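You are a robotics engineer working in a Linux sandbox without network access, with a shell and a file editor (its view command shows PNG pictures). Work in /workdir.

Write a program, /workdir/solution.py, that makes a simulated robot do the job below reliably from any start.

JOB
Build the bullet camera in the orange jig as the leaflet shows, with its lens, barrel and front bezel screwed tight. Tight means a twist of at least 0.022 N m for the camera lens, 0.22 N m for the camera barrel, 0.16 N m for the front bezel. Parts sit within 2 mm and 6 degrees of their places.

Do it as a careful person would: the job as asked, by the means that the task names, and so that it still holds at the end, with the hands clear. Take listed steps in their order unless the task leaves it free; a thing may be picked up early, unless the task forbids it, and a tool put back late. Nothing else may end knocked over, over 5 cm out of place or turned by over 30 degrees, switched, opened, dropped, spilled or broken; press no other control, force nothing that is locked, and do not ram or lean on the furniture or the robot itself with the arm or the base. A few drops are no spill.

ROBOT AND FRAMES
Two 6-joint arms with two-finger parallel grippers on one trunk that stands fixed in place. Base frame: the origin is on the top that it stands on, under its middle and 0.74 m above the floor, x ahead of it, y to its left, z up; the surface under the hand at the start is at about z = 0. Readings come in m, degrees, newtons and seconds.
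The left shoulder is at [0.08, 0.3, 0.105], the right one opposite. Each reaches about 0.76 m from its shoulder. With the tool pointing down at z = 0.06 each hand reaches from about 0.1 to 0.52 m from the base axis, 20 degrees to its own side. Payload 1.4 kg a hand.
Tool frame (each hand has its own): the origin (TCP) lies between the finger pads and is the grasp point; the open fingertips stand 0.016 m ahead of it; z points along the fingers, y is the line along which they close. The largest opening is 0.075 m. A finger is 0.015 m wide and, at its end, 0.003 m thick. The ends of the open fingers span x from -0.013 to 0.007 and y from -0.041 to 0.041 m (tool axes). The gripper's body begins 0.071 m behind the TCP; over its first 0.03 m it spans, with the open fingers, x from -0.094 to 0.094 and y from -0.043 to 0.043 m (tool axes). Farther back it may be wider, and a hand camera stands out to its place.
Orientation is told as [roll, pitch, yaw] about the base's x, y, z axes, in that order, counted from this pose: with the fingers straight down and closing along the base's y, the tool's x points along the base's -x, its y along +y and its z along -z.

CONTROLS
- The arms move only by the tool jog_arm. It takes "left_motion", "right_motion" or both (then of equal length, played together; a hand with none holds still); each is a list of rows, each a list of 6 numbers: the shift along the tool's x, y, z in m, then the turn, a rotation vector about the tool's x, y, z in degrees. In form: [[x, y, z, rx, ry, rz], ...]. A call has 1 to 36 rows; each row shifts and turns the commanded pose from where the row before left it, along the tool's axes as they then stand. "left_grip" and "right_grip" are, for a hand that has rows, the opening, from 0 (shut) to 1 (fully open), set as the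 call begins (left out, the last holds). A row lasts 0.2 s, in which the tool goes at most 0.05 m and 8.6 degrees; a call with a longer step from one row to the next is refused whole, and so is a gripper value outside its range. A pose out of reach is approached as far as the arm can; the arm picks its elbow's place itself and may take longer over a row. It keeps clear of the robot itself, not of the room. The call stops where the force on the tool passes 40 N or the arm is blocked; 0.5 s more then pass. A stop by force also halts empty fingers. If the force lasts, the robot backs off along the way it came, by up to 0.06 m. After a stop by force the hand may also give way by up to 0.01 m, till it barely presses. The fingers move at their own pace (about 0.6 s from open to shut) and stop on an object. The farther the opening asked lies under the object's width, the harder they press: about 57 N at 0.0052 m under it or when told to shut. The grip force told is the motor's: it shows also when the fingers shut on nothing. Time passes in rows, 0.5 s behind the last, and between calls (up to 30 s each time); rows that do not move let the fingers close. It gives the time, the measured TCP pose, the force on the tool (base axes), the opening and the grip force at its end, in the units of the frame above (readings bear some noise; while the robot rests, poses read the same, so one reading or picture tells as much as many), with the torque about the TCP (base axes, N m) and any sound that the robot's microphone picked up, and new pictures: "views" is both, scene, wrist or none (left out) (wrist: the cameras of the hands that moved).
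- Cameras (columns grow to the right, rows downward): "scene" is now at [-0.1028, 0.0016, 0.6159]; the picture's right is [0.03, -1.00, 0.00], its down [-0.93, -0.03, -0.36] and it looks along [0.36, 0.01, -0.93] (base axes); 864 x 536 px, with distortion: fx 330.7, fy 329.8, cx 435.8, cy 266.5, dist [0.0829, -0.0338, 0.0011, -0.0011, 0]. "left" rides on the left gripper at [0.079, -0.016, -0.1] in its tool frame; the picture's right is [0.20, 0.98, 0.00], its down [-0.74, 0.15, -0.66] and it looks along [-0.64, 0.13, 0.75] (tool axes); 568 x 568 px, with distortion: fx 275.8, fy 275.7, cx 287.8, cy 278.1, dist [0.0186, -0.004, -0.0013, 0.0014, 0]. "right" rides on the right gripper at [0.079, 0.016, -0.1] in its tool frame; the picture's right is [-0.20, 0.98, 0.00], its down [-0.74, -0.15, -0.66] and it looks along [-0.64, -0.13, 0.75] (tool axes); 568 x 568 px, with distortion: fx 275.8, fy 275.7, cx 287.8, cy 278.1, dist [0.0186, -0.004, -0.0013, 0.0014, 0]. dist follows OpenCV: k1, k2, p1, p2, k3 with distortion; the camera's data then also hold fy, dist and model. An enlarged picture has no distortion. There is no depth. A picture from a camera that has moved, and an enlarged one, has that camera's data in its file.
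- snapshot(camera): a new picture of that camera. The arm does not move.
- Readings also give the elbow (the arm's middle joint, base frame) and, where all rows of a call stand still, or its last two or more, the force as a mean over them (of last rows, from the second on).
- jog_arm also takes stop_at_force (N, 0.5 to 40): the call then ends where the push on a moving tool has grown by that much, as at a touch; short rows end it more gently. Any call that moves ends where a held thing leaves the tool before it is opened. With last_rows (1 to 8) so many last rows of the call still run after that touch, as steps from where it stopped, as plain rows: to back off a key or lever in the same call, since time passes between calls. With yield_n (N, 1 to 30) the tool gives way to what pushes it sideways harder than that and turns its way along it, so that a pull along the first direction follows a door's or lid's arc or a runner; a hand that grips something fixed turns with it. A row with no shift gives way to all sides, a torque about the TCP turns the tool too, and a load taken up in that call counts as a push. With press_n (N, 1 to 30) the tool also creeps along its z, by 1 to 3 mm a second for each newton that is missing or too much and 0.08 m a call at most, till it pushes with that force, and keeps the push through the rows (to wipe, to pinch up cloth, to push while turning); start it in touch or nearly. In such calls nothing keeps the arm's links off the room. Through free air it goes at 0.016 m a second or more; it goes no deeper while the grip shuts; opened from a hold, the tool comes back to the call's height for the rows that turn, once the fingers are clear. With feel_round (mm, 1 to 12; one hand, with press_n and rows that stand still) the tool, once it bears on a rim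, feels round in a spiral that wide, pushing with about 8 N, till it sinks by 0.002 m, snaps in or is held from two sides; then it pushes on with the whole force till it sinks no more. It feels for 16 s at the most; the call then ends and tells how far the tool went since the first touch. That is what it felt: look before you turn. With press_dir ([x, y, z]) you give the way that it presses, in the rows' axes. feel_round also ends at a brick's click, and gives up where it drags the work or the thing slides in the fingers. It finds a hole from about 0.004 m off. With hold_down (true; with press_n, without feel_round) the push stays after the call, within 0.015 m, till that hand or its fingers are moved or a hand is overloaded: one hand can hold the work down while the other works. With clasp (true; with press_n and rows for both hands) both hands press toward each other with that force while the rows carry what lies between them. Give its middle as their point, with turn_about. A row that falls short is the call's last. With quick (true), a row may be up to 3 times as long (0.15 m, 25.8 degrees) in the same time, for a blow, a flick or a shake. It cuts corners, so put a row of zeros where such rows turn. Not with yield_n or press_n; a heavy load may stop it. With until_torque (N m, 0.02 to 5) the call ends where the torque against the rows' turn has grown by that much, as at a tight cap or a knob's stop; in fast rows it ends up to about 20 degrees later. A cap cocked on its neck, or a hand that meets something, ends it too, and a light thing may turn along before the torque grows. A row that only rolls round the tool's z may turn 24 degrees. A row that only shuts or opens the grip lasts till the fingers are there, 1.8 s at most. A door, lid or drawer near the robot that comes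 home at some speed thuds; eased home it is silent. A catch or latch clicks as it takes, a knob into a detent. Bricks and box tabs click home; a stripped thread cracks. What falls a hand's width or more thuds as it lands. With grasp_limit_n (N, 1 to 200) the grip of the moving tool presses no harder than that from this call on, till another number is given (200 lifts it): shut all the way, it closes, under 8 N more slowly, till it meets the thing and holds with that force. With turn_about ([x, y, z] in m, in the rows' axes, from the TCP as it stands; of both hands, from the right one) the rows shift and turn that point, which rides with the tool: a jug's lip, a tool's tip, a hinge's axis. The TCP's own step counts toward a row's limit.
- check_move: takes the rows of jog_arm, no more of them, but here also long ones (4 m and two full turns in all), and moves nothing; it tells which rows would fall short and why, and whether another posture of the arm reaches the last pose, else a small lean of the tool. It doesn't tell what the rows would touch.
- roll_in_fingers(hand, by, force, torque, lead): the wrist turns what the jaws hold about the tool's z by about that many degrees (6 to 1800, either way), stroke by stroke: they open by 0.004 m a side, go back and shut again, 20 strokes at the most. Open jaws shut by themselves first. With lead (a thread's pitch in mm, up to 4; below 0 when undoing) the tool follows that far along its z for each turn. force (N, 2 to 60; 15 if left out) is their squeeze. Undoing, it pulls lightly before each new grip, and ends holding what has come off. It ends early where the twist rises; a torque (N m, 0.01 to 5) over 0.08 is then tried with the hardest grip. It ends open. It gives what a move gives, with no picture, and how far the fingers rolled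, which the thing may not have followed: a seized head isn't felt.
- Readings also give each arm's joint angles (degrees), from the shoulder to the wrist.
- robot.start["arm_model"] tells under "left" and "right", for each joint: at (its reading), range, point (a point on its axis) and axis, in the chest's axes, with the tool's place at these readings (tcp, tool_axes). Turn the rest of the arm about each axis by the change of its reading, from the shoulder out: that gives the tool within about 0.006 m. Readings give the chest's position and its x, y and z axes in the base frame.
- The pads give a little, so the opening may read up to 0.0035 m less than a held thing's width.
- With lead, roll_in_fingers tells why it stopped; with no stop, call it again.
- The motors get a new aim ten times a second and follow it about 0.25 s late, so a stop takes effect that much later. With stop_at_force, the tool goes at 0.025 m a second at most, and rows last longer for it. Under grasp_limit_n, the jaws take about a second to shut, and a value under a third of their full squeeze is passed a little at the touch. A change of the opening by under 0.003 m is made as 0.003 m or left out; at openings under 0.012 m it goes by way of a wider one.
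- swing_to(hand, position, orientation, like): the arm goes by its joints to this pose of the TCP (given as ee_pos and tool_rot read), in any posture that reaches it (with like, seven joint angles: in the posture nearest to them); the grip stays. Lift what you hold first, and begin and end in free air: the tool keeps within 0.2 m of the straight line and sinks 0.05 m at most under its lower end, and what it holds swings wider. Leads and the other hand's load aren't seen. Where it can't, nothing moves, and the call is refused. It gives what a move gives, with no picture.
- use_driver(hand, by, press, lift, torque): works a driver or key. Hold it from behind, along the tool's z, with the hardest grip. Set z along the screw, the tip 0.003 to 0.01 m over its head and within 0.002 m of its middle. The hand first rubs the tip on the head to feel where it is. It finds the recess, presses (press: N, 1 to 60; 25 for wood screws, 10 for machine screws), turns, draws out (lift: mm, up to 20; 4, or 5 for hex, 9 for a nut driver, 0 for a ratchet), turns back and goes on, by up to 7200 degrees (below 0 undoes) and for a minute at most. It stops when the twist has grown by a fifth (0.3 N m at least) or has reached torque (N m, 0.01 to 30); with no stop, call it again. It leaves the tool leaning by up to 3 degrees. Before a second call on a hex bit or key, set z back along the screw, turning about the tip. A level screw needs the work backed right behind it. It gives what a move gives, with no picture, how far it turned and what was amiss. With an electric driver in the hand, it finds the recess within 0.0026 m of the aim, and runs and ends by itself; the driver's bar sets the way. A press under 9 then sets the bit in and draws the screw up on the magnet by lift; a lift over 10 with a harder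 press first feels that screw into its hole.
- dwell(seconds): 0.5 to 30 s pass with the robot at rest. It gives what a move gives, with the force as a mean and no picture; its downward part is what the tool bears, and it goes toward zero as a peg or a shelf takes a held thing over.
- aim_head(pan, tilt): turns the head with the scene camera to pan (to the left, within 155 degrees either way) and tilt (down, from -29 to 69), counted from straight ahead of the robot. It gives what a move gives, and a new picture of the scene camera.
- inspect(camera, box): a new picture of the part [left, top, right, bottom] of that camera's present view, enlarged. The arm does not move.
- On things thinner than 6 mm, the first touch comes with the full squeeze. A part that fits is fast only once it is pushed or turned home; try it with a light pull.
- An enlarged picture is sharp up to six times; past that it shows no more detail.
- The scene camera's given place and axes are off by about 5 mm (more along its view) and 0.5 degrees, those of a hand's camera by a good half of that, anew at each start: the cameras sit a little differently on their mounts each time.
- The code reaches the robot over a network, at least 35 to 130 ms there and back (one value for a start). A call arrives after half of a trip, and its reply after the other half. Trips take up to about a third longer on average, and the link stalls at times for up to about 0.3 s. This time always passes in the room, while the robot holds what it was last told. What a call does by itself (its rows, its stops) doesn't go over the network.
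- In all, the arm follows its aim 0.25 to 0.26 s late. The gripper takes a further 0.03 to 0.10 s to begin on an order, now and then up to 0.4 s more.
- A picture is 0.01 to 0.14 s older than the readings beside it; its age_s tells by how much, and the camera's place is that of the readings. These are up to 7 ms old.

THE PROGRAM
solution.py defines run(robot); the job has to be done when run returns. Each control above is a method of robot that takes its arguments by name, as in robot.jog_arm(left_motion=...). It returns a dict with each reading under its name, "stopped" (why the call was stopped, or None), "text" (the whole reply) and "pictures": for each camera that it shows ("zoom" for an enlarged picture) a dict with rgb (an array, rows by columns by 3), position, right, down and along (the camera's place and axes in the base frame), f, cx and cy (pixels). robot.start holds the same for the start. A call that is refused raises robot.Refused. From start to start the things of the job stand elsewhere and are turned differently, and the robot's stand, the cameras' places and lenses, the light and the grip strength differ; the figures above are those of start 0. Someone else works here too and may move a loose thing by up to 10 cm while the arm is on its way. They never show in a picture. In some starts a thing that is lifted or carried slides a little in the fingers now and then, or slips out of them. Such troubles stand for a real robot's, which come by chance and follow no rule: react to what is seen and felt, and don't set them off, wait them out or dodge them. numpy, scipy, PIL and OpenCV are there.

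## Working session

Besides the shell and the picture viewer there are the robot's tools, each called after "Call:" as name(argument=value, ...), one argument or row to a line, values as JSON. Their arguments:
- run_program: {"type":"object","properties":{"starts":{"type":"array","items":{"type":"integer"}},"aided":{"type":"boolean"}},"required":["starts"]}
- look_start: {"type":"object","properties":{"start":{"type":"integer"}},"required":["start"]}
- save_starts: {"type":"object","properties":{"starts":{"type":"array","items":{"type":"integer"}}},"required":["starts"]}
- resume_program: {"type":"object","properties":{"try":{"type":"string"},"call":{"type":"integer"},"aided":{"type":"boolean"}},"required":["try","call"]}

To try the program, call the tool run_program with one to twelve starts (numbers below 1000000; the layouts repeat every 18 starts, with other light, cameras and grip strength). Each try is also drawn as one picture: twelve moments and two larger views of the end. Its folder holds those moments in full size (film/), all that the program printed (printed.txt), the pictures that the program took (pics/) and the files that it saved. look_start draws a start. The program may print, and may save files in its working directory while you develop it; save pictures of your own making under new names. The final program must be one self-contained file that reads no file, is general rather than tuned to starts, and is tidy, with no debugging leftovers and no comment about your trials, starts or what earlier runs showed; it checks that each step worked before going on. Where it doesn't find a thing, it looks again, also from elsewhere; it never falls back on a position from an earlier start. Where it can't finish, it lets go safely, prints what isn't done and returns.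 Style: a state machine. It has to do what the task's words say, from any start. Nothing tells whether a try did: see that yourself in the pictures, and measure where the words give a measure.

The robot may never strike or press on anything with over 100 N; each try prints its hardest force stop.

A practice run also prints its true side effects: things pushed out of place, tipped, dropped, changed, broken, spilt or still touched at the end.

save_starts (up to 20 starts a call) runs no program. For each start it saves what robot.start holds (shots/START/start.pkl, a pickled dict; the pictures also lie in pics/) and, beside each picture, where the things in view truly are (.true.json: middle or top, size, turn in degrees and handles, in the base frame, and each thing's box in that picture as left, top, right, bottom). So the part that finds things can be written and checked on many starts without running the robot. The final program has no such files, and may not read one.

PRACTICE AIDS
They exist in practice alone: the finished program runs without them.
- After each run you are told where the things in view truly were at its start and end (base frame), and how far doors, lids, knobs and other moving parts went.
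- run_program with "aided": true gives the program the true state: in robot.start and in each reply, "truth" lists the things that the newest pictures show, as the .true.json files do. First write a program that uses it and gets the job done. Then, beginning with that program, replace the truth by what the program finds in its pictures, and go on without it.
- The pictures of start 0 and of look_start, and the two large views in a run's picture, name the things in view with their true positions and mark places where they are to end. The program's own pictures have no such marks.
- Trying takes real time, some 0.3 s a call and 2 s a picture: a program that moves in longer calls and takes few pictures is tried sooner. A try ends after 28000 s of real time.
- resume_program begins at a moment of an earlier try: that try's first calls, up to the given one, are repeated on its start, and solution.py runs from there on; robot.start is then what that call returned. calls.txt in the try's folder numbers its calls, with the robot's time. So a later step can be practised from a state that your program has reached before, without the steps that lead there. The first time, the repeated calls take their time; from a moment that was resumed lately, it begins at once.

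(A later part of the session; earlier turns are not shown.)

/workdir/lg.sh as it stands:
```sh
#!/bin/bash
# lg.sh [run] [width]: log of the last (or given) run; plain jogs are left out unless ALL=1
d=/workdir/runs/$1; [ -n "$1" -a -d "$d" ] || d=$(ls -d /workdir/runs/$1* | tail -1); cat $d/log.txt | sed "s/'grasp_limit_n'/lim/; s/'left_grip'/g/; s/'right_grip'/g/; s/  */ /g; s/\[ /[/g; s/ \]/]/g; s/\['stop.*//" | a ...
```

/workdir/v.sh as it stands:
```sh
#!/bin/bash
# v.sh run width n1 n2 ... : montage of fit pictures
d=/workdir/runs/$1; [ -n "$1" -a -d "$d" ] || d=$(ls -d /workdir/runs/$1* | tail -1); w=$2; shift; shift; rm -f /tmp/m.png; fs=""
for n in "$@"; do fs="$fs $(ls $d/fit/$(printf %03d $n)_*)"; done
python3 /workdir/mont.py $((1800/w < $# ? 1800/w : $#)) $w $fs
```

```bash
cd /workdir; cat src/g_hand.py src/c_arm.py
```

```text
# ---------------------------------------------------------------- the robot

class Link:
    """Calls the robot and keeps its latest readings."""

    def __init__(self, robot):
        self.robot = robot
        self.readings = dict(robot.start)

    def __call__(self, control, **arguments):
        try:
            reply = getattr(self.robot, control)(**arguments)
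        except self.robot.Refused as refusal:
            raise Setback(f"{control} was refused: {refusal}") from refusal
        self.readings.update(reply)
        return reply


def pose_of_picture(picture):
    axes = np.column_stack([picture["right"], picture["down"], picture["along"]])
    return shift(1000 * np.array(picture["position"])) @ turn(Rotation.from_matrix(axes).as_rotvec())


class Camera:
    """A camera on a carrier, the head or a hand, with a mount that is only roughly known."""

    def __init__(self, link, name, carrier, mount):
        self.link, self.name, self.carrier, self.mount = link, name, carrier, mount
        self.lens = link.robot.start["pictures"][name]
        self.size = np.array(self.lens["rgb"].shape[1::-1])

    def guess(self):
        return self.carrier.guess() @ self.mount.guess()

    def pixels(self, points):
        points = apply(inv(self.guess().pose), points)
        flat = np.clip(points[:, :2] / np.maximum(points[:, 2:], 1), -1.3, 1.3)
        square = (flat ** 2).sum(1, keepdims=True)
        first, second = self.lens.get("dist", (0, 0))[:2]
        return flat * (1 + first * square + second * square ** 2) * self.lens["f"] + [self.lens["cx"], self.lens["cy"]]

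    def faces(self, point):
        pixel = self.pixels(point[None])[0]
        return (pixel > 20).all() and (pixel < self.size - 20).all()

    def look(self, points):
        """An enlarged picture that takes in the points."""
        pixels = np.clip(self.pixels(points), 0, self.size)
        half = self.size / 2 * np.clip((np.ptp(pixels, axis=0) / self.size).max(), 1 / 6, 1)
        middle = np.clip((pixels.min(0) + pixels.max(0)) / 2, half, self.size - half)
        box = np.rint([*(middle - half), *(middle + half)]).astype(int).tolist()
        return View(self.link("inspect", camera=self.name, box=box)["pictures"]["zoom"], self.guess().pose)


class Head:
    def __init__(self, link, belief):
        self.link, self.belief = link, belief
        self.pose = pose_of_picture(link.robot.start["pictures"]["scene"])
        self.camera = Camera(link, "scene", self, Unknown(belief, np.eye(4), spread(5, 9, 0.5, 0.5)))

    def guess(self):
        return self.belief.certain(self.pose)

    def aim(self, pan, tilt):
        self.pose = pose_of_picture(self.link("aim_head", pan=pan, tilt=tilt)["pictures"]["scene"])
        self.camera.mount.loosen(spread(0.5, 0.5, 0.1, 0.1))


class Hand:
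    """One arm with its gripper and camera. Poses are true ones; joint angles are as read."""
    WIDEST = 75
    SHORT = "out of reach"
    # What the arm's calibration leaves unexplained, and over what travel that changes.
    WOBBLE, WOBBLE_TRAVEL = spread(0.6, 0.6, 0.17, 0.17), 200
    # The first joint bears no weight, so the arm stays behind its motor by up to this angle.
    BACKLASH = np.array([0.15, 0, 0, 0, 0, 0]) * DEG
    lag = 0 * BACKLASH

    def __init__(self, link, belief, side):
        self.link, self.side = link, side
        self.outward = 1 if side == "left" else -1
        self.arm = Kinematics(ARM_FEET[side])
        self.stand = Unknown(belief, self.arm.stand, spread(10, 4, 0.7, 1))
        self.offset = Unknown(belief, self.arm.offset, np.diag(np.square([1, 1, 1.5, 3, 3, 2])) * DEG ** 2)
        self.arm.sag[:] = np.array([0, 0.0004, 0.0004, 0.01, 0.008, 0]) * DEG
        self.sag = Unknown(belief, self.arm.sag, np.diag(np.square([0, 0.001, 0.002, 0.003, 0.003, 0])) * DEG ** 2)
        self.wobble = Unknown(belief, np.eye(4), self.WOBBLE)
        mount = inv(self.read_pose) @ pose_of_picture(link.robot.start["pictures"][side])
        self.camera = Camera(link, side, self, Unknown(belief, mount, spread(2.2, 4, 0.25, 0.25)))
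        self.aim = self.read_pose
        self.load = None
        self.calibrated = False
        self.troubles = []  # tool poses at which something went wrong

    def reading(self, name):
        return np.array(self.link.readings[f"{self.side}_{name}"], float)

    @property
    def read_pose(self):
        turning = Rotation.from_euler("xyz", self.reading("tool_rot"), degrees=True).as_rotvec()
        return shift(1000 * self.reading("ee_pos")) @ turn(turning) @ turn(Y, np.pi)

    @property
    def joints(self):
        return self.arm.read_joints(self.read_pose) + self.lag

    @property
    def aimed_joints(self):
        return self.arm.read_joints(self.aim)

    @property
    def opening(self):
        return 1000 * float(self.reading("width"))

    @property
    def shape(self):
        return hand_shape(round(self.opening))

    @property
    def pose(self):
        return self.arm.true_pose(self.joints) @ self.wobble.value

    def guess(self):
        pose = self.arm.true_pose(self.joints)
        screws, levers = self.arm.screws(self.joints + self.arm.offset)
        slopes = (adjoint(self.arm.stand) @ self.stand.slopes
                  + screws.T @ (self.offset.slopes + levers[:, None] * self.sag.slopes))
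        return Guess(pose, adjoint(inv(pose)) @ slopes) @ self.wobble.guess()

    def grips(self, part):
        """Whether the fingers stand as far apart as the part is wide."""
        radius = part.kind.grip[0]
        return abs(self.opening + 1.2 - 2 * radius) < min(radius, 3)

    def solids(self):
        return [(self.shape, self.pose)] + self.arm.links(self.joints)

    def joints_for(self, poses):
        return self.arm.joints_for(poses @ inv(self.wobble.value))

    def _jog(self, aims, **options):
        """Sends the rows that lead through the aims; tells why they were cut short, if they were."""
        rows, before, joints = [], self.read_pose, self.joints
        for aim in aims:
            step = to_twist(inv(self.aim) @ aim)
            row = np.r_[np.round(step[:3] / 1000, 4), np.round(step[3:] / DEG, 2)]
            self.aim = self.aim @ from_twist(np.r_[row[:3] * 1000, row[3:] * DEG])
            rows.append(row.tolist())
        reply = self.link("jog_arm", **{f"{self.side}_motion": rows}, **options)
        reason = reply["stopped"] or (self.SHORT if self.SHORT in reply["text"] else None)
        if reason:
            self.aim, aims = self.read_pose, []
        motors = self.arm.read_joints(self.read_pose)
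        for passed in [*(self.arm.read_joints(aim) for aim in aims[:-3]), motors]:
            joints = np.clip(joints, passed - self.BACKLASH, passed + self.BACKLASH)
        self.lag = joints - motors
        moved = to_twist(inv(before) @ self.read_pose)
        keep = np.exp(-(15 + norm(moved[:3]) + 100 * norm(moved[3:])) / self.WOBBLE_TRAVEL)
        self.wobble.become(Guess(from_twist(keep * to_twist(self.wobble.value)), keep * self.wobble.slopes),
                           (1 - keep ** 2) * self.WOBBLE)
        return reason

    def can_follow(self, path):
        """Whether the robot's own check finds the joint angles of path in reach."""
        poses = self.arm.read_pose(path[np.unique(np.linspace(0, len(path) - 1, 25).astype(int))])
        rows = to_twist(inv(poses[:-1]) @ poses[1:]) / np.repeat([1000, DEG], 3)
        verdict = self.link("check_move", **{f"{self.side}_motion": rows.tolist()})["text"]
        short = re.search(r"fall short: row ([\d, ]+)", verdict)
        return not short or short[1].strip() == "1"

    def follow(self, path, pace=35, rest=0, **options):
        """Moves through the joint angles of path, at pace mm a row, and then rests for so many rows."""
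        if not np.isfinite(path).all():
            raise NoWay("a pose is out of reach")
        fine = np.concatenate([path[:1]] + [np.linspace(a, b, 21)[1:] for a, b in zip(path, path[1:])])
        poses = self.arm.read_pose(fine)
        steps = to_twist(inv(poses[:-1]) @ poses[1:])
        effort = np.maximum(norm(steps[:, :3]) / pace, norm(steps[:, 3:]) / (min(pace, 7) * DEG))
        effort = np.r_[0, np.cumsum(effort + 1e-6)]
        marks = np.linspace(0, effort[-1], int(effort[-1]) + 2)[1:]
        aims = list(self.arm.read_pose(np.column_stack([np.interp(marks, effort, angles) for angles in fine.T])))
        aims += aims[-1:] * rest
        for first in range(0, len(aims), 36):
            reason = self._jog(aims[first:first + 36], **options)
            if reason:
                return reason
        return None

    def glide(self, *poses, pace=8, **options):
        """Moves straight from pose to pose."""
        path = [self.aimed_joints]
        for pose in poses:
            start = self.arm.true_pose(path[-1]) @ self.wobble.value
            path.extend(self.joints_for(between(start, pose, 1 + int(norm(pose[:3, 3] - start[:3, 3]) / 8))))
        return self.follow(np.clip(path, *self.arm.limits), pace, **options)

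    def expect_no(self, stop):
        if stop:
            raise Setback(f"the {self.side} arm was stopped: {stop}")

    def error(self, pose):
        """How far the tool is from the pose, in base axes."""
        return self.pose[:3, 3] - pose[:3, 3]

    def trim(self, share):
        """Counts a share of what the tool, at rest in the air, trails its aim as part of the aim."""
        self.aim = self.aim @ from_twist(share * to_twist(inv(self.aim) @ self.read_pose))

    def settle(self, pose, tolerance=0.5, tries=4):
        """Corrects the aim until the tool, free in the air, has truly come to the pose."""
        for attempt in range(tries):
            if norm(self.error(pose) * [1, 1, 0.5]) < tolerance:
                break
            wanted = self.joints_for(pose)
            wanted += np.clip(3 * (wanted - self.joints), -self.BACKLASH, self.BACKLASH)
            self.expect_no(self.follow(np.array([self.aimed_joints, wanted]), 5, rest=1))
            if norm(self.error(pose)) > 9 * 0.7 ** attempt:
                raise Setback(f"the {self.side} hand met something")
            self.trim(0.35)

    def grip(self, opening, force=200):
        share = float(np.clip(opening / self.WIDEST, 0, 1))
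        self._jog([self.aim] * 2, grasp_limit_n=force, **{f"{self.side}_grip": share})

# ---------------------------------------------------------------- arms

class Kinematics:
    """One arm's geometry, as read from its motors and as calibrated.

    Its six angles have the same sense in both arms: the tool's rotation is
    Rz(q0) Ry(q1 + q2 + q3) Rx(q4) Rz(q5).
    """
    SHOULDER = np.array([20.0, 0, 105])
    UPPER_ARM = np.array([0, 0, 264.0])
    FOREARM = np.array([-60.0, 0, 245])
    WRIST = np.array([0, 0, 74.0])
    HAND = np.array([44, 0, 166.3])
    HAND_MASS_AT = np.array([-37.0, 0, -110, 1])
    AXES = np.array([Z, Y, Y, Y, X, Z])
    LIMITS = np.array([[-145, -87, 8, -87, -80, -117], [145, 117, 174, 87, 80, 117]]) * DEG
    LINKS = {1: Shape().box((36, 50), -35, 300, rims=(0, 0)),
             2: Shape().box((40, 36), -30, 275, (-50, 0), (0, 0)),
             3: Shape().tube(36, -30, 45, rims=(0, 0)).box((66, 31), 45, 105, (-33, 0), (0, 0))}

    def __init__(self, foot):
        self.foot = foot
        self.offset = np.zeros(6)
        self.sag = np.zeros(6)
        self.stand = np.eye(4)

    def frames(self, joints):
        """The frames of the six joints and of the tool, as read."""
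        links = [self.foot, self.SHOULDER, self.UPPER_ARM, self.FOREARM, self.WRIST, np.zeros(3)]
        steps = shift(links) @ turn(self.AXES, joints)
        frames = [steps[..., 0, :, :]]
        for index in range(1, 6):
            frames.append(frames[-1] @ steps[..., index, :, :])
        return np.stack(frames + [frames[-1] @ shift(self.HAND)], -3)

    def read_pose(self, joints):
        return self.frames(joints)[..., 6, :, :]

    def read_joints(self, pose):
        """The inverse of read_pose; NaN where the arm is too short."""
        wrist = pose[..., :3, 3] - pose[..., :3, :3] @ self.HAND - self.foot
        swing = np.arctan2(wrist[..., 1], wrist[..., 0])
        hand = turn(Z, -swing) @ pose
        pitch = np.arctan2(hand[..., 0, 2], hand[..., 2, 2]) % (2 * np.pi)
        out = norm(wrist[..., :2]) - self.SHOULDER[0] - self.WRIST[2] * np.sin(pitch)
        up = wrist[..., 2] - self.SHOULDER[2] - self.WRIST[2] * np.cos(pitch)
        upper, fore = norm(self.UPPER_ARM), norm(self.FOREARM)
        with np.errstate(invalid="ignore"):
            bend = np.arccos((out ** 2 + up ** 2 - upper ** 2 - fore ** 2) / (2 * upper * fore))
        shoulder = np.arctan2(out, up) - np.arctan2(fore * np.sin(bend), upper + fore * np.cos(bend))
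        elbow = bend - np.arctan2(self.FOREARM[0], self.FOREARM[2])
        return np.stack([swing, shoulder, elbow, pitch - shoulder - elbow,
                         -np.arcsin(np.clip(hand[..., 1, 2], -1, 1)),
                         np.arctan2(hand[..., 1, 0], hand[..., 1, 1])], -1)

    def screws(self, joints):
        """Each joint's twist in the base frame, and the lever of the hand's weight about it."""
        frames = self.stand @ self.frames(joints)
        axes = np.einsum("...jab,jb->...ja", frames[..., :6, :3, :3], self.AXES)
        points = frames[..., :6, :3, 3]
        mass = (frames[..., 6:, :3, :] @ self.HAND_MASS_AT)
        return np.concatenate([np.cross(points, axes), axes], -1), np.cross(mass - points, axes)[..., 2]

    def true_pose(self, joints):
        joints = joints + self.offset
        return self.stand @ self.read_pose(joints + self.sag * self.screws(joints)[1])

    def joints_for(self, pose):
        """The inverse of true_pose."""
        sagged = self.read_joints(inv(self.stand) @ pose)
        return sagged - self.sag * self.screws(np.nan_to_num(sagged))[1] - self.offset

    def links(self, joints):
        """The arm's links as (shape, pose) solids."""
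        frames = self.stand @ self.frames(joints + self.offset)
        return [(shape, frames[..., index, :, :]) for index, shape in self.LINKS.items()]

    @property
    def limits(self):
        """The joint angles that neither the controller nor the true end stops forbid."""
        return np.clip(self.LIMITS, *(0.98 * self.LIMITS - self.offset))

    def elbow_room(self, joints):
        """How much further the elbow may fold before the hand, or sooner its camera, nears the upper arm."""
        elbow, pitch, swing, roll = np.moveaxis(joints[..., 2:], -1, 0) / DEG
        camera_inward = np.exp(-((roll - 10 * np.sign(self.foot[1]) - 0.5 * swing) / 25) ** 4)
        return (191.5 - 0.71 * pitch - camera_inward * (31.5 - 0.27 * pitch) - elbow) * DEG

    def shoulder_room(self, joints):
        """About how much further the shoulder may lean back before the wrist nears the first joint's axis."""
        wrist = self.frames(joints * [0, 1, 1, 1, 0, 0])[..., 4, :3, 3] - self.foot
        return (wrist[..., 0] - 70) / 250

    def confine(self, path):
        """The path of joint angles, bent so that the arm keeps clear of itself between its ends."""
        path = np.clip(path, *self.limits)
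        for joint, sense, room in (2, 1, self.elbow_room(path)), (1, -1, self.shoulder_room(path)):
            wanted = np.minimum(np.linspace(room[0], room[-1], len(path)), 4 * DEG)
            path[:, joint] += sense * np.minimum(room - wanted, 0)
        return path

    def slack(self, pose):
        """How far the joint nearest to its end is from it; below zero if out of reach."""
        joints = self.joints_for(pose)
        low, high = self.limits
        slack = np.min([np.minimum(joints - low, high - joints).min(-1), self.elbow_room(joints),
                        self.shoulder_room(np.nan_to_num(joints))], axis=0)
        return np.nan_to_num(slack, nan=-1)
```

```bash
cd /workdir; ./lg.sh 046_start51 190 | grep -n "" | sed -n '/does not sit/,+0p'; ./lg.sh 046_start51 190 | grep -B45 -A28 -m1 "does not sit"
```

```text
242:[270] SAY Setback: the brass spacer does not sit in its place.
[228] see r brass spacer ok s0.68 v0.81 m0.4 [0.2 -0.2 0.6] [278.4 -45.1 50.5] t0.2 y131.8 #107
[229] see l tail cap ok s0.77 v0.52 m0.7 [0.1 0.5 -0.5] [278.6 -62.1 10.1] t0.0 y-89.2 #108
[229] see l power board ok s0.73 v0.87 m1.1 [-0.2 -0.1 0.2] [278. -62.3 49.1] t0.2 y-89.3 #109
[229] see l brass spacer ok s0.69 v0.50 m0.5 [0.2 0.2 -0.5] [278.3 -45.3 50.4] t0.1 y131.7 #110
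[229] == seated 3 brass spacer r 673s [0.1 -0. -0.2] t0.1 y-139.1 [292. -358. 6.] t0 y-112.0 | [277. -53. 57.] t0 y-84.0
[229] SAY The brass spacer is in place.
[229] == choose 4 brass spacer r 673s [292. -358. 6.] t0 y-112.0 | [277. -53. 57.] t0 y-84.0
[229] == approach 4 brass spacer r 673s [292. -358. 6.] t0 y-112.0 | [277. -53. 57.] t0 y-84.0
[229] plan brass spacer 6.0 12.2s ('right', '', 'lean 0', '[-13. 6. 124. 50. 1. -1.]', '[51. 15. 100. 64. 1. -45.]')
[232] jog r 2 {lim: 200, g: 0.24} F [-0.9, -1.4, 0.8] [0.01, 0.02, 0.03] w18.0 0.0 t 355.6 
[233] see r brass spacer ok s0.79 v1.00 m0.4 [-0.5 -0.1 -0.5] [293.2 -350.3 -0.] t0.6 y0.0 #111
[234] == grasp 4 brass spacer r 696s [292. -358. 6.] t0 y-112.0 | [277. -53. 57.] t0 y-84.0
[235] settled [1. 1. 11.5] [-0.3 0.2 0.2] 0.15
[236] see r brass spacer ok s0.79 v1.00 m1.8 [-0. 0.7 -0.4] [293.4 -350.6 -0.] t0.0 y0.0 #112
[242] lower 0.3 errs [0.1 0.5 -0.7 -0.1 0.3]
[242] settled [0.2 0.5 0.3]
[243] jog r 2 {lim: 20, g: 0.0} F [-0.1, 0.6, -0.5] [-0.01, -0.02, -0.04] w8.8 34.8 t 366.0 
[243] == lift 4 brass spacer r 708s [292. -357. 6.] t0 y-113.0 | [277. -53. 57.] t0 y-84.0
[245] see r brass spacer ok s0.83 v0.56 m0.3 [-0. -0. 0.8] [293.6 -350.3 20.6] t0.2 y0.0 #113
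[245] == carry 4 brass spacer r 712s [292. -357. 26.] t0 y-113.0 | [277. -53. 57.] t0 y-84.0
[248] see r tail cap ok s0.70 v0.48 m2.4 [-1.6 -0.3 -0.4] [278.8 -62.4 10.] t0.0 y-89.2 #114
[248] see r power board ok s0.66 v0.70 m0.7 [0. -0.1 0.1] [278.3 -62.5 49.1] t0.3 y-89.4 #115
[248] see r brass spacer ok s0.73 v0.57 m0.3 [0. -0.1 0.6] [277.2 -78.4 94.6] t0.2 y107.5 #116
[249] == insert 4 brass spacer r 730s [278. -87. 98.] t0 y-5.0 | [277. -53. 57.] t0 y-84.0
[250] see r tail cap ok s0.81 v0.41 m3.7 [0.8 0.8 -0.7] [278.7 -62.3 10.] t0.0 y-89.2 #117
[250] see r power board ok s0.68 v0.67 m2.0 [0.3 0.1 0.2] [278.2 -62.4 49.1] t0.2 y-89.3 #118
[250] see r brass spacer ok s0.75 v0.56 m0.4 [-0. -0.1 1.2] [278.7 -79.2 91.1] t0.1 y107.7 #119
[251] see l tail cap ok s0.77 v0.53 m1.6 [0.3 0.4 -0.1] [278.8 -62.3 10.] t0.0 y-89.2 #120
[251] see l power board ok s0.72 v0.87 m1.5 [-0.1 -0.1 0.5] [278.3 -62.5 49.1] t0.2 y-89.3 #121
[251] see l brass spacer ok s0.78 v0.73 m1.0 [-2.7 -2. 4.8] [278.8 -79.6 91.6] t0.1 y107.7 #122
[252] settled [-0.4 -0. 3.1] [-0.5 -0.2 0.4] -0.13
[253] see r tail cap ok s0.85 v0.36 m1.8 [-0.3 0.2 -0.4] [278.9 -62.3 10.] t0.0 y-89.2 #123
[253] see r power board ok s0.68 v0.64 m1.0 [-0. -0.1 0.3] [278.3 -62.5 49.1] t0.2 y-89.3 #124
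[253] see r brass spacer ok s0.75 v0.57 m0.4 [0. -0.2 1.4] [278.7 -79.8 88.9] t0.1 y107.5 #125
[254] settled [-0.6 0. 0.4] [-0.4 -0. 0.1] -0.03
[266] lower 0.8 errs [-0.6 -0.6 -1. -0.6 -1. -0.5 -0.1 0.3 0.1 -0.1 0.1 0.8]
[266] == let_go 4 brass spacer r 766s [278. -87. 56.] t0 y-5.0 | [278. -53. 56.] t0 y-84.0
[267] jog r 2 {lim: 200, g: 0.24} F [0.3, 1.7, 1.7] [0.0, 0.08, -0.01] w18.0 0.1 t 395.2 
[267] == check 4 brass spacer r 769s [278. -87. 57.] t0 y-6.0 | [278. -53. 57.] t0 y-84.0
[269] see r tail cap ok s0.84 v0.38 m13.6 [0.2 0.4 -0.4] [278.6 -62. 10.4] t0.3 y-74.9 #126
[269] see r power board ok s0.52 v0.81 m2.1 [0.2 -0.1 0.7] [278.2 -62.5 49.5] t0.1 y-75.3 #127
[269] see r brass spacer ok s0.65 v0.86 m4.4 [4.1 -0.9 -0.1] [278.6 -78.7 50.] t0.9 y121.4 #128
[270] see l tail cap ok s0.63 v0.52 m2.6 [0.8 -0.1 1.8] [279.1 -61.6 10.5] t0.4 y-75.3 #129
[270] see l power board NO s0.49 v0.83 m0.5 [-0.5 -0.9 1.2] [278.5 -62.1 49.5] t0.1 y-75.5 #130
[270] see l brass spacer NO s0.33 v0.44 m11.6 [-4.8 -2.1 -0.1] [280. -78.6 49.7] t1.3 y121.3 #131
[270] SAY Setback: the brass spacer does not sit in its place.
[270] == recover 4 brass spacer r 778s [278. -87. 57.] t0 y-6.0 | [278. -53. 57.] t0 y-84.0
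[271] jog r 2 {lim: 200, g: 0.24} F [-1.1, 0.2, -0.5] [0.02, -0.01, -0.02] w18.0 0.0 t 400.2 
[272] == choose 4 brass spacer r 782s [278. -87. 57.] t0 y-6.0 | [278. -53. 57.] t0 y-84.0
[272] == approach 4 brass spacer r 782s [278. -87. 57.] t0 y-6.0 | [278. -53. 57.] t0 y-84.0
[272] plan brass spacer inf 20.6s None
[272] plan brass spacer inf 69.9s None
[272] plan brass spacer inf 37.7s None
[272] plan brass spacer inf 42.1s None
[272] plan brass spacer inf 19.9s None
[272] plan brass spacer inf 22.8s None
[272] plan brass spacer inf 3.6s None
[272] plan brass spacer inf 3.3s None
[272] plan brass spacer inf 7.8s None
[272] plan brass spacer inf 11.0s None
[272] plan brass spacer inf 8.7s None
[272] plan brass spacer inf 13.7s None
[272] plan brass spacer inf 7.4s None
[272] plan brass spacer inf 4.8s None
[272] plan brass spacer inf 6.4s None
[272] plan brass spacer inf 4.3s None
[272] plan brass spacer inf 2.1s None
[272] plan brass spacer inf 0.3s None
[272] plan brass spacer inf 3.4s None
[272] plan brass spacer inf 4.2s None
[272] plan brass spacer inf 1.4s None
[272] plan brass spacer inf 8.9s None
[272] plan brass spacer inf 7.7s None
[272] plan brass spacer inf 9.4s None
```

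```bash
cd /workdir; cat dev/hooks.py; cat dev/off.py
```

```text
"""dev only: logging by wrapping the program's methods"""
from util import *
import builtins,traceback
cv2.setNumThreads(1)
G=type('G',(),dict(n=0,pic=0,f=None,scene=None,truth={},t0=time.time(),last=None,save=True))
def L(*a):
    if G.f is None: G.f=open('log.txt','w');os.makedirs('fit',exist_ok=True)
    print('[%d]'%G.n,*a,file=G.f,flush=True)
def P(T): return '%s t%.1f y%.1f'%(T[:3,3].round(1),tilt_of(T)/DEG,yaw_of(T)/DEG)
def wrapm(cls,name):
    def deco(f):
        old=getattr(cls,name);setattr(cls,name,lambda *a,**k:f(old,*a,**k))
    return deco
@wrapm(Link,'__call__')
def _(old,s,control,**k):
    r=old(s,control,**k);G.n+=1
    if control=='jog_arm':
        h='left' if 'left_motion' in k else 'right'
        ex=[l for l in r['text'].split('\n') if l and not l.startswith(('left_','right_','chest','head','t:')) and 'allow' not in l]
        L(' jog',h[0],len(k[h+'_motion']),{a:(round(b,2) if isinstance(b,float) else b) for a,b in k.items() if 'motion' not in a} or '','F',r[h+'_ft_force'],r[h+'_wrist_torque'],'w%.1f'%(r[h+'_width']*1e3),r[h+'_grip_force'],'t',r['t'],r['stopped'] or '',ex or '')
    if control=='check_move' and 'every row' not in r['text']: L(' CHECK',r['text'][:260])
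    if 'truth' in r and control!='check_move':
        G.truth={}
        for t in r['truth']: G.truth.setdefault(t['name'],[]).append(t)
    return r
def TR(name): return ' | '.join('%s t%s y%s'%((np.array(t['centre'])*1e3).round(0),t['tilt'],t['yaw']) for t in G.truth.get(name,[]))
@wrapm(Scene,'_measure')
def _(old,s,view,shape,predict,others,*a):
    fit,noise=old(s,view,shape,predict,others,*a);g=predict();G.last=(fit,s.belief.surprise(g,fit.pose,noise),(apply(fit.pose,shape.middle)-apply(g.pose,shape.middle))[0],others)
    return fit,noise
def save(view,shape,pose,name,others=()):
    G.pic+=1
    if G.save:
        with open('fits.pkl','ab') as f: pickle.dump((G.pic,name,view.focal,view.centre,pose,view.pose,(lambda P:P[~view.clear(apply(pose,P),others)])(view.outline(shape,pose)[0])),f)
        im=draw(view,[(shape,pose)],1,True,others);cv2.imwrite('fit/%03d_%s.jpg'%(G.pic,name.replace(' ','_')),im)
    return '#%d'%G.pic
@wrapm(Scene,'sight')
def _(old,s,camera,view,thing,*a,**k):
    G.last=None;r=old(s,camera,view,thing,*a,**k)
    if G.last:
        f,sur,d,o=G.last;L('  see',camera.name[0],thing.kind.name,'ok' if r else 'NO','s%.2f v%.2f m%.1f'%(f.score,f.share_seen,sur),d.round(1),P(thing.pose),save(view,thing.shape,f.pose,thing.kind.name,o))
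    return r
@wrapm(Scene,'look_at_fingers')
def _(old,s,hand):
    r=old(s,hand);f,sur,d,o=G.last;L('  fingers',hand.side,r,'s%.2f m%.1f'%(f.score,sur),d.round(1));return r
@wrapm(main,'identify')
def _(old,view,kind,place,solids):
    r=old(view,kind,place,solids);L('  id',kind.name,place.round(0),'%.2f'%r[0],(P(r[1])+' '+save(view,kind.shape,inv(view.pose)@r[1],'id_'+kind.name,solids)) if r[0] else '');return r
def say(*a):
    L('SAY',*a)
    if not a[0].endswith(('in place.','is tight.')): builtins.print(a[0][:110])
main.print=say
def checkpoint(job,name,**extra):
    link=job.scene.link;r=link.robot;link.robot=None;link.readings.pop('pictures',None)
    pickle.dump((job,extra,G.n),open(name+'.pkl','wb'));link.robot=r;L('CHECKPOINT',name)
def restore(path,robot):
    job,extra,G.n=pickle.load(open(path,'rb'));job.scene.link.robot=robot;job.scene.link.readings.update(robot.start)
    K={k.name:k for k in Scene.KINDS}
    for t in job.scene.things: t.kind=K[t.kind.name];t.shape=t.kind.shape
    return job,extra
@wrapm(Hand,'settle')
def _(old,s,pose,*a,**k):
    G.target=pose;G.errs=[polar(s,pose)]
    try: return old(s,pose,*a,**k)
    finally: L(' settled',*G.errs);G.target=None
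G.target=None
def polar(h,pose): return (turn(Z,-h.joints[0])[:3,:3]@h.error(pose)).round(1)
@wrapm(Hand,'_jog')
def _(old,s,*a,**k):
    r=old(s,*a,**k)
    if G.target is not None: G.errs+=[polar(s,G.target),'%.2f'%(s.lag[0]/DEG)]
    return r
@wrapm(Planner,'move')
def _(old,s,part,start,goal,*a,**k):
    t=time.time();m=old(s,part,start,goal,*a,**k)
    L('plan',part.kind.name,'%.1f %.1fs'%(m.cost if m else np.inf,time.time()-t),m and(m.hand.side,'aside' if m.aside else '','lean %.0f'%(180-tilt_of(m.grasp)/DEG),*[str((m.hand.joints_for(T@m.grasp)/DEG).round()) for T in(start,m.goal)]));return m
def snap(j,cam,pts,name,m=6):
    pts=np.atleast_2d(pts);v=cam.look(np.vstack([pts+m*w for w in(X,-X,Y,-Y)]));G.pic+=1
    cv2.imwrite('fit/%03d_%s.jpg'%(G.pic,name),(255*(np.clip(v.image[...,::-1],0,255)/255)**.7).astype(np.uint8));L('snap',name,'#%d'%G.pic)
def guarded(f):
    def run(robot):
        try: f(robot)
        except Exception as e: L('EXC',repr(e),[(f.name,f.lineno) for f in traceback.extract_tb(e.__traceback__) if f.name not in('_','<lambda>')]);builtins.print('EXC',repr(e))
    return run
@wrapm(Planner,'routes')
def _(old,s,hand,goal,solids,*a,**k):
    t=time.time()
    for p in old(s,hand,goal,solids,*a,**k):
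        t=time.time()-t;r=s.clearance(hand,p,solids)
        if t>1.5 or r.min()<min(r[0],r[-1],18)-1: L(' route',hand.side,'%.1fs'%t,r[0].round(),r.min().round(),r[-1].round())
        yield p;t=time.time()

STATES='begin calibrate choose search approach grasp lift set_aside carry insert let_go centre_ring check seated reach_for_thread run_down tighten recover finish'.split()
def _st(name):
    old=getattr(Job,name)
    def f(s):
        if name in('choose','carry','insert','reach_for_thread','recover','grasp','check'):
            os.makedirs('ck',exist_ok=True);link=s.scene.link;r=link.robot;link.robot=None;link.readings.pop('pictures',None)
            pickle.dump((s,name,G.n),open('ck/%d.pkl'%G.n,'wb'));link.robot=r
        p=s.part;extra=''
        if name in('seated',): extra=P(inv(s.goal(s.step.seat))@p.pose)
        L('==',name,len(s.fitted),p and p.kind.name,s.hand.side[0],'%.0fs'%(time.time()-G.t0),extra,TR(p.kind.name) if p and G.truth else '')
        return old(s)
    setattr(Job,name,f)
for n in STATES:
    if hasattr(Job,n): _st(n)
@wrapm(Job,'lower')
def _(old,s,tool,*a,**k):
    G.low=[];G.lowtool=tool;r=old(s,tool,*a,**k);L(' lower %.1f'%r,'errs',np.round(G.low,1));G.low=None;return r
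G.low=None
@wrapm(Hand,'glide')
def _(old,s,*p,**k):
    r=old(s,*p,**k)
    if G.low is not None: G.low.append(s.error(p[-1])[2])
    return r
def go(robot,ck=None):
    if not ck: j=Job(robot)
    else:
        j,name=restore(sorted(glob.glob('/workdir/runs/%s*/ck/%s.pkl'%ck),key=len)[0],robot)
        for t in j.scene.things: t.unknown.belief=j.scene.belief
        Job.begin=getattr(Job,name)
    for c in [j.scene.head.camera]+[h.camera for h in j.scene.hands]: c.lens={k:v for k,v in c.lens.items() if k!='rgb'}
    j.run()
def until(n):
    old=Job.choose
    Job.choose=lambda s: None if len(s.fitted)>=n else old(s)
from util import *
def ck(path):
    job,extra,n=pickle.load(open(glob.glob('/workdir/runs/'+path+'.pkl')[0],'rb'))
    K={k.name:k for k in Scene.KINDS}
    for t in job.scene.things: t.kind=K[t.kind.name];t.shape=t.kind.shape
    return job
```

```bash
cd /workdir; ./v.sh 046_start51 600 123 126 129; cat src/d_vision.py src/f_belief.py
```

```text
# ---------------------------------------------------------------- pictures

@dataclass
class Fit:
    """A shape laid onto a picture: its pose in the camera's axes and how well that is known."""
    pose: np.ndarray
    information: np.ndarray
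    score: float
    share_seen: float


class View:
    """An enlarged picture, in which shapes are found by their edges and colours."""
    # Hue and half its range in degrees, least and most saturation.
    HUES = {"blue": (220, 25, 0.3, 1), "green": (130, 40, 0.2, 1), "red": (0, 14, 0.3, 1),
            "orange": (17, 12, 0.4, 1), "brass": (42, 15, 0.55, 1), "wood": (32, 14, 0.25, 0.7)}

    def __init__(self, picture, pose):
        self.focal, self.centre = picture["f"], np.array([picture["cx"], picture["cy"]])
        self.image = cv2.GaussianBlur(picture["rgb"].astype(np.float32), (0, 0), 1.0)
        self.muted = 0.6 * self.image + 0.4 * self.image.mean(2, keepdims=True)
        self.size = np.array(self.image.shape[1::-1])
        self.pose = pose
        self.random = np.random.default_rng(0)
        self._maps = {}

    def project(self, points):
        return points[..., :2] / np.maximum(points[..., 2:], 1) * self.focal + self.centre

    def shows(self, pixels, margin=3):
        return ((pixels > margin) & (pixels < self.size - 1 - margin)).all(-1)

    def maps(self, step):
        """Edge directions and colours of the picture shrunk by step."""
        if step not in self._maps:
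            image = cv2.resize(self.image, None, fx=1 / step, fy=1 / step, interpolation=cv2.INTER_AREA)
            dx, dy = (cv2.Sobel(np.log(image + 25), -1, *order) / 8 for order in ((1, 0), (0, 1)))
            xx, xy, yy = (cv2.GaussianBlur(term.sum(2), (0, 0), 0.6) for term in (dx * dx, dx * dy, dy * dy))
            power = xx + yy + 0.03 ** 2
            hue, saturation, value = cv2.split(cv2.cvtColor(image, cv2.COLOR_RGB2HSV))
            bright = np.percentile(value, 90)
            maps = {"straight": (xx - yy) / power, "slanted": 2 * xy / power,
                    "dark": (value < 0.6 * bright) & (value * saturation < 0.15 * bright),
                    "pale": (value > 0.42 * bright) & (saturation < 0.42)}
            for name, (middle, width, least, most) in self.HUES.items():
                maps[name] = ((abs((hue - middle + 180) % 360 - 180) < width) & (value > 0.15 * bright)
                              & (saturation > least) & (saturation <= most))
            self._maps[step] = {name: layer.astype(np.float32) for name, layer in maps.items()}
        return self._maps[step]

    def outline(self, shape, pose):
        """The shape's edge points that face the camera, with their pixels, normals and weights."""
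        points, stretches = shape.outline(inv(pose)[:3, 3])
        pixels = self.project(apply(pose, points))
        along = self.project(apply(pose, points + 0.1 * stretches)) - pixels
        return points, pixels, unit(along)[:, ::-1] * [1, -1], norm(along) / norm(along).sum()

    def clear(self, points, others):
        """Which points (camera axes) are in the picture and not behind one of the (shape, pose) others."""
        return self.shows(self.project(points)) & in_sight(apply(self.pose, points), self.pose[:3, 3], others)

    def colour_share(self, shape, pose, others=()):
        """The share of the shape's surface that has the colour it should have."""
        matches = [[1.0]]
        for colour, points in shape.paints:
            points = apply(pose, points[~shape.hides(points, inv(pose)[:3, 3])])
            column, row = (self.project(points[self.clear(points, others)]) / 2).astype(int).T
            matches.append(self.maps(2)[colour][row, column])
        return np.concatenate(matches).mean()

    def colour_area(self, colour, place, reach):
        """How many square mm of this colour lie within reach of a place (camera axes)."""
        scale = self.focal / place[2] / 2
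        left, top, right, bottom = np.maximum(0, np.add.outer([-reach * scale, reach * scale],
                                                              self.project(place) / 2).ravel()).astype(int)
        return self.maps(2)[colour][top:bottom, left:right].sum() / scale ** 2

    def _correlate(self, name, step, pixels, weights, reach):
        """The weighted sum of a map over the pixels, for all shifts up to reach."""
        cells = np.rint((pixels + 0.5) / step - 0.5).astype(int)
        corner = cells.min(0)
        stamp = np.zeros(np.ptp(cells, axis=0)[::-1] + 1, np.float32)
        np.add.at(stamp, tuple((cells - corner).T[::-1]), weights)
        window = cv2.warpAffine(self.maps(step)[name], np.c_[np.eye(2), reach - corner],
                                tuple(np.add(stamp.shape[::-1], 2 * reach)), flags=cv2.INTER_NEAREST)
        return cv2.matchTemplate(window, stamp, cv2.TM_CCORR)

    def slide(self, shape, pose, reach, coloured=False, count=1):
        """Slides the shape across the line of sight by up to reach; gives the best (score, pose) pairs."""
        middle = apply(pose, shape.middle)[0]
        scale = self.focal / middle[2]
        step = max(1, round(scale * np.clip(min(shape.radius / 22, reach / 4), 0.4, 2.5)))
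        cells = int(reach * scale / step) + 1
        _, pixels, normals, lengths = self.outline(shape, pose)
        across, down = normals.T
        score = (self._correlate("straight", step, pixels, (across ** 2 - down ** 2) * lengths, cells)
                 + self._correlate("slanted", step, pixels, 2 * across * down * lengths, cells))
        for colour, points in shape.paints if coloured else ():
            points = points[~shape.hides(points, inv(pose)[:3, 3])]
            if len(points):
                share = self._correlate(colour, step, self.project(apply(pose, points)), 1 / len(points), cells)
                score *= 0.5 + 0.5 * share
        peaks = np.argwhere(score >= cv2.dilate(score, np.ones((5, 5))))
        results = []
        for row, column in peaks[np.argsort(-score[tuple(peaks.T)])[:count]]:
            moved = middle + np.array([column - cells, row - cells, 0]) * step / scale
            results.append((score[row, column], shift(moved - middle) @ pose))
        return results

    def _edges_across(self, pixels, normals, reach, finest):
        """For each pixel and each step of up to reach along its normal: the nearest edge and its strength."""
        steps = np.arange(-reach - 2, reach + 3)
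        profiles = []
        for aside in (-2, 0, 2):
            spots = (pixels + aside * normals[:, ::-1] * [1, -1])[:, None] + steps[:, None] * normals[:, None]
            profiles.append(cv2.remap(self.muted, spots.astype(np.float32), None, cv2.INTER_LINEAR,
                                      borderMode=cv2.BORDER_REPLICATE))
        profile, steps = np.mean(profiles, 0), steps[2:-2]
        slope = norm(profile[:, 2:] - profile[:, :-2]) / 2
        before, here, after = slope[:, :-2], slope[:, 1:-1], slope[:, 2:]
        peak = (here > before) & (here >= after) & (here > norm(profiles[2] - profiles[0])[:, 2:-2] / 2)
        contrast = peak * here / (profile[:, 2:-2].mean(2) + 25)
        offset = steps + np.clip((before - after) / np.minimum(2 * (before + after - 2 * here), -1e-9), -0.5, 0.5)
        strongest = np.argsort(-contrast, axis=1)[:, :6]
        offset, contrast = (np.take_along_axis(table, strongest, 1) for table in (offset, contrast))
        strength = np.interp(contrast, [0.006, 0.016, 0.06], [0, 0.7, 1])
        choice = (strength[:, None] / (finest + abs(offset[:, None] - steps[:, None]))).argmax(2)
        return np.take_along_axis(offset, choice, 1), np.take_along_axis(strength, choice, 1)

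    def match(self, shape, pose, covariance, others=()):
        """Draws the shape's edges onto those of the picture.

        An edge easily catches its neighbour, so a swarm of poses round the given one settles, and the best wins.
        """
        start, prior = pose, inv(covariance)
        scale = self.focal / apply(pose, shape.middle)[0, 2]
        finest = max(1.5, shape.roughness * scale)
        widest = max(2 * finest, scale * np.clip(shape.radius / 15, 1, 5))
        for width, swarm in (widest, 150), (widest / 2, 50), (finest, 1):
            points, pixels, normals, lengths = self.outline(shape, pose)
            seen = self.clear(apply(pose, points), others)
            if seen.sum() < 12:
                return Fit(start, prior, 0, 0)
            points, normals, placed = points[seen], normals[seen], apply(pose, points[seen])
            reach, rows = int(3 * width), np.arange(len(points))
            edges, strengths = self._edges_across(pixels[seen], normals, reach, finest)
            pull = np.c_[normals, -(normals * placed[:, :2]).sum(1) / placed[:, 2]]
            pull = pull * self.focal / placed[:, 2:] @ pose[:3, :3]
            jacobian = np.c_[pull, np.cross(points, pull)]
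            products = (jacobian[:, :, None] * jacobian[:, None]).reshape(-1, 36)
            scatter = np.linalg.cholesky(inv(prior + 6 * products.mean(0).reshape(6, 6) / width ** 2))
            twists = np.linspace(0, 1.2, swarm)[:, None] * self.random.normal(size=(swarm, 6)) @ scatter.T
            back = to_twist(inv(pose) @ start)
            for tolerance in [*np.geomspace(max(width, finest), finest, 5), finest, finest]:
                moved = twists @ jacobian.T
                cells = np.clip(np.rint(moved).astype(int) + reach, 0, 2 * reach)
                target, strength = edges[rows, cells], strengths[rows, cells]
                weight = strength / (1 + (2 * (target - moved) / tolerance) ** 2) ** 2 * (3 / finest) ** 2
                information = (weight @ products).reshape(-1, 6, 6)
                twists = np.linalg.solve(information + prior,
                                         (weight * target @ jacobian + prior @ back)[..., None])[..., 0]
            # Creases within the silhouette often don't show, so they count less.
            crease = np.all([shape.hides(apply(inv(pose), 2 * (placed + side * np.c_[normals, 0 * rows])),
                                         inv(pose)[:3, 3]) for side in (-0.4, 0.4)], axis=0)
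            scores = np.average(strength * np.exp(-((target - twists @ jacobian.T) / finest) ** 2), 1,
                                lengths[seen] * np.where(crease, 0.5, 1))
            best = (scores - 0.01 * ((twists - back) @ prior * (twists - back)).sum(1)).argmax()
            pose = pose @ from_twist(twists[best])
        return Fit(pose, information[best], scores[best], lengths[seen].sum())


# ---------------------------------------------------------------- estimation

@dataclass
class Guess:
    """A pose, and the twist in its own axes by which it follows each of the filter's unknowns."""
    pose: np.ndarray
    slopes: np.ndarray

    def __matmul__(self, other):
        return Guess(self.pose @ other.pose, adjoint(inv(other.pose)) @ self.slopes + other.slopes)

    def inverse(self):
        return Guess(inv(self.pose), -adjoint(self.pose) @ self.slopes)


class Belief:
    """One Kalman filter over the cameras' mounts, the arms' errors and the things' poses."""
    SIZE = 6 * 28

    def __init__(self):
        self.unknowns = []
        self.covariance = np.zeros((self.SIZE, self.SIZE))

    def certain(self, pose):
        return Guess(pose, np.zeros((6, self.SIZE)))

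    def doubt(self, guess):
        return guess.slopes @ self.covariance @ guess.slopes.T

    def surprise(self, guess, measured, noise):
        """By how many standard deviations a measured pose misses the guess."""
        miss = to_twist(inv(guess.pose) @ measured)
        return np.sqrt(miss @ np.linalg.solve(self.doubt(guess) + noise, miss))

    def observe(self, predict, measured, noise):
        """Takes in a measured pose; predict() gives the guess of it."""
        before = [unknown.value.copy() for unknown in self.unknowns]
        change = np.zeros(self.SIZE)
        for _ in range(3):
            guess = predict()
            gain = self.covariance @ guess.slopes.T @ inv(self.doubt(guess) + noise)
            change = gain @ (to_twist(inv(guess.pose) @ measured) + guess.slopes @ change)
            for unknown, value in zip(self.unknowns, before):
                step = change[unknown.span]
                unknown.value[:] = value + step if value.ndim == 1 else value @ from_twist(step)
        keep = np.eye(self.SIZE) - gain @ guess.slopes
        self.covariance = keep @ self.covariance @ keep.T + gain @ noise @ gain.T


class Unknown:
    """Six of the filter's unknowns: a pose or a vector, which the filter changes in place."""

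    def __init__(self, belief, value, covariance):
        self.belief, self.value = belief, value
        self.span = slice(6 * len(belief.unknowns), 6 * len(belief.unknowns) + 6)
        self.slopes = np.eye(belief.SIZE)[self.span]
        belief.unknowns.append(self)
        self.loosen(covariance)

    def guess(self):
        return Guess(self.value.copy(), self.slopes)

    def loosen(self, covariance):
        self.belief.covariance[self.span, self.span] += covariance

    def become(self, guess, covariance):
        """Takes the value of a guess, with its doubt and some more."""
        mapping = np.eye(self.belief.SIZE)
        mapping[self.span] = guess.slopes
        self.belief.covariance = mapping @ self.belief.covariance @ mapping.T
        self.value[:] = guess.pose
        self.loosen(covariance)


class Thing:
    """A fixture or a part. Its unknown is its pose on its carrier: a hand, another thing or the table (None)."""

    def __init__(self, belief, kind):
        self.kind, self.shape = kind, kind.shape
        self.unknown = Unknown(belief, np.eye(4), 0)
        self.carrier = None
        self.found = self.tight = False
        self.mistaken_at = []

    def guess(self):
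        return self.carrier.guess() @ self.unknown.guess() if self.carrier else self.unknown.guess()

    @property
    def pose(self):
        return self.guess().pose

    @property
    def middle(self):
        return apply(self.pose, self.shape.middle)[0]

    @property
    def top(self):
        return apply(self.pose, self.shape.skin)[:, 2].max()

    def loosen(self, covariance):
        """Allows for its having moved about its middle."""
        about_middle = adjoint(shift(self.shape.middle))
        self.unknown.loosen(about_middle @ covariance @ about_middle.T)

    def lose(self):
        self.pass_to(None, 0)
        self.found = False

    def put(self, pose, covariance, carrier=None):
        self.carrier, self.found = carrier, True
        self.unknown.become(self.unknown.belief.certain(pose), covariance)

    def pass_to(self, carrier, covariance):
        self.unknown.become(carrier.guess().inverse() @ self.guess() if carrier else self.guess(), covariance)
        self.carrier = carrier
```

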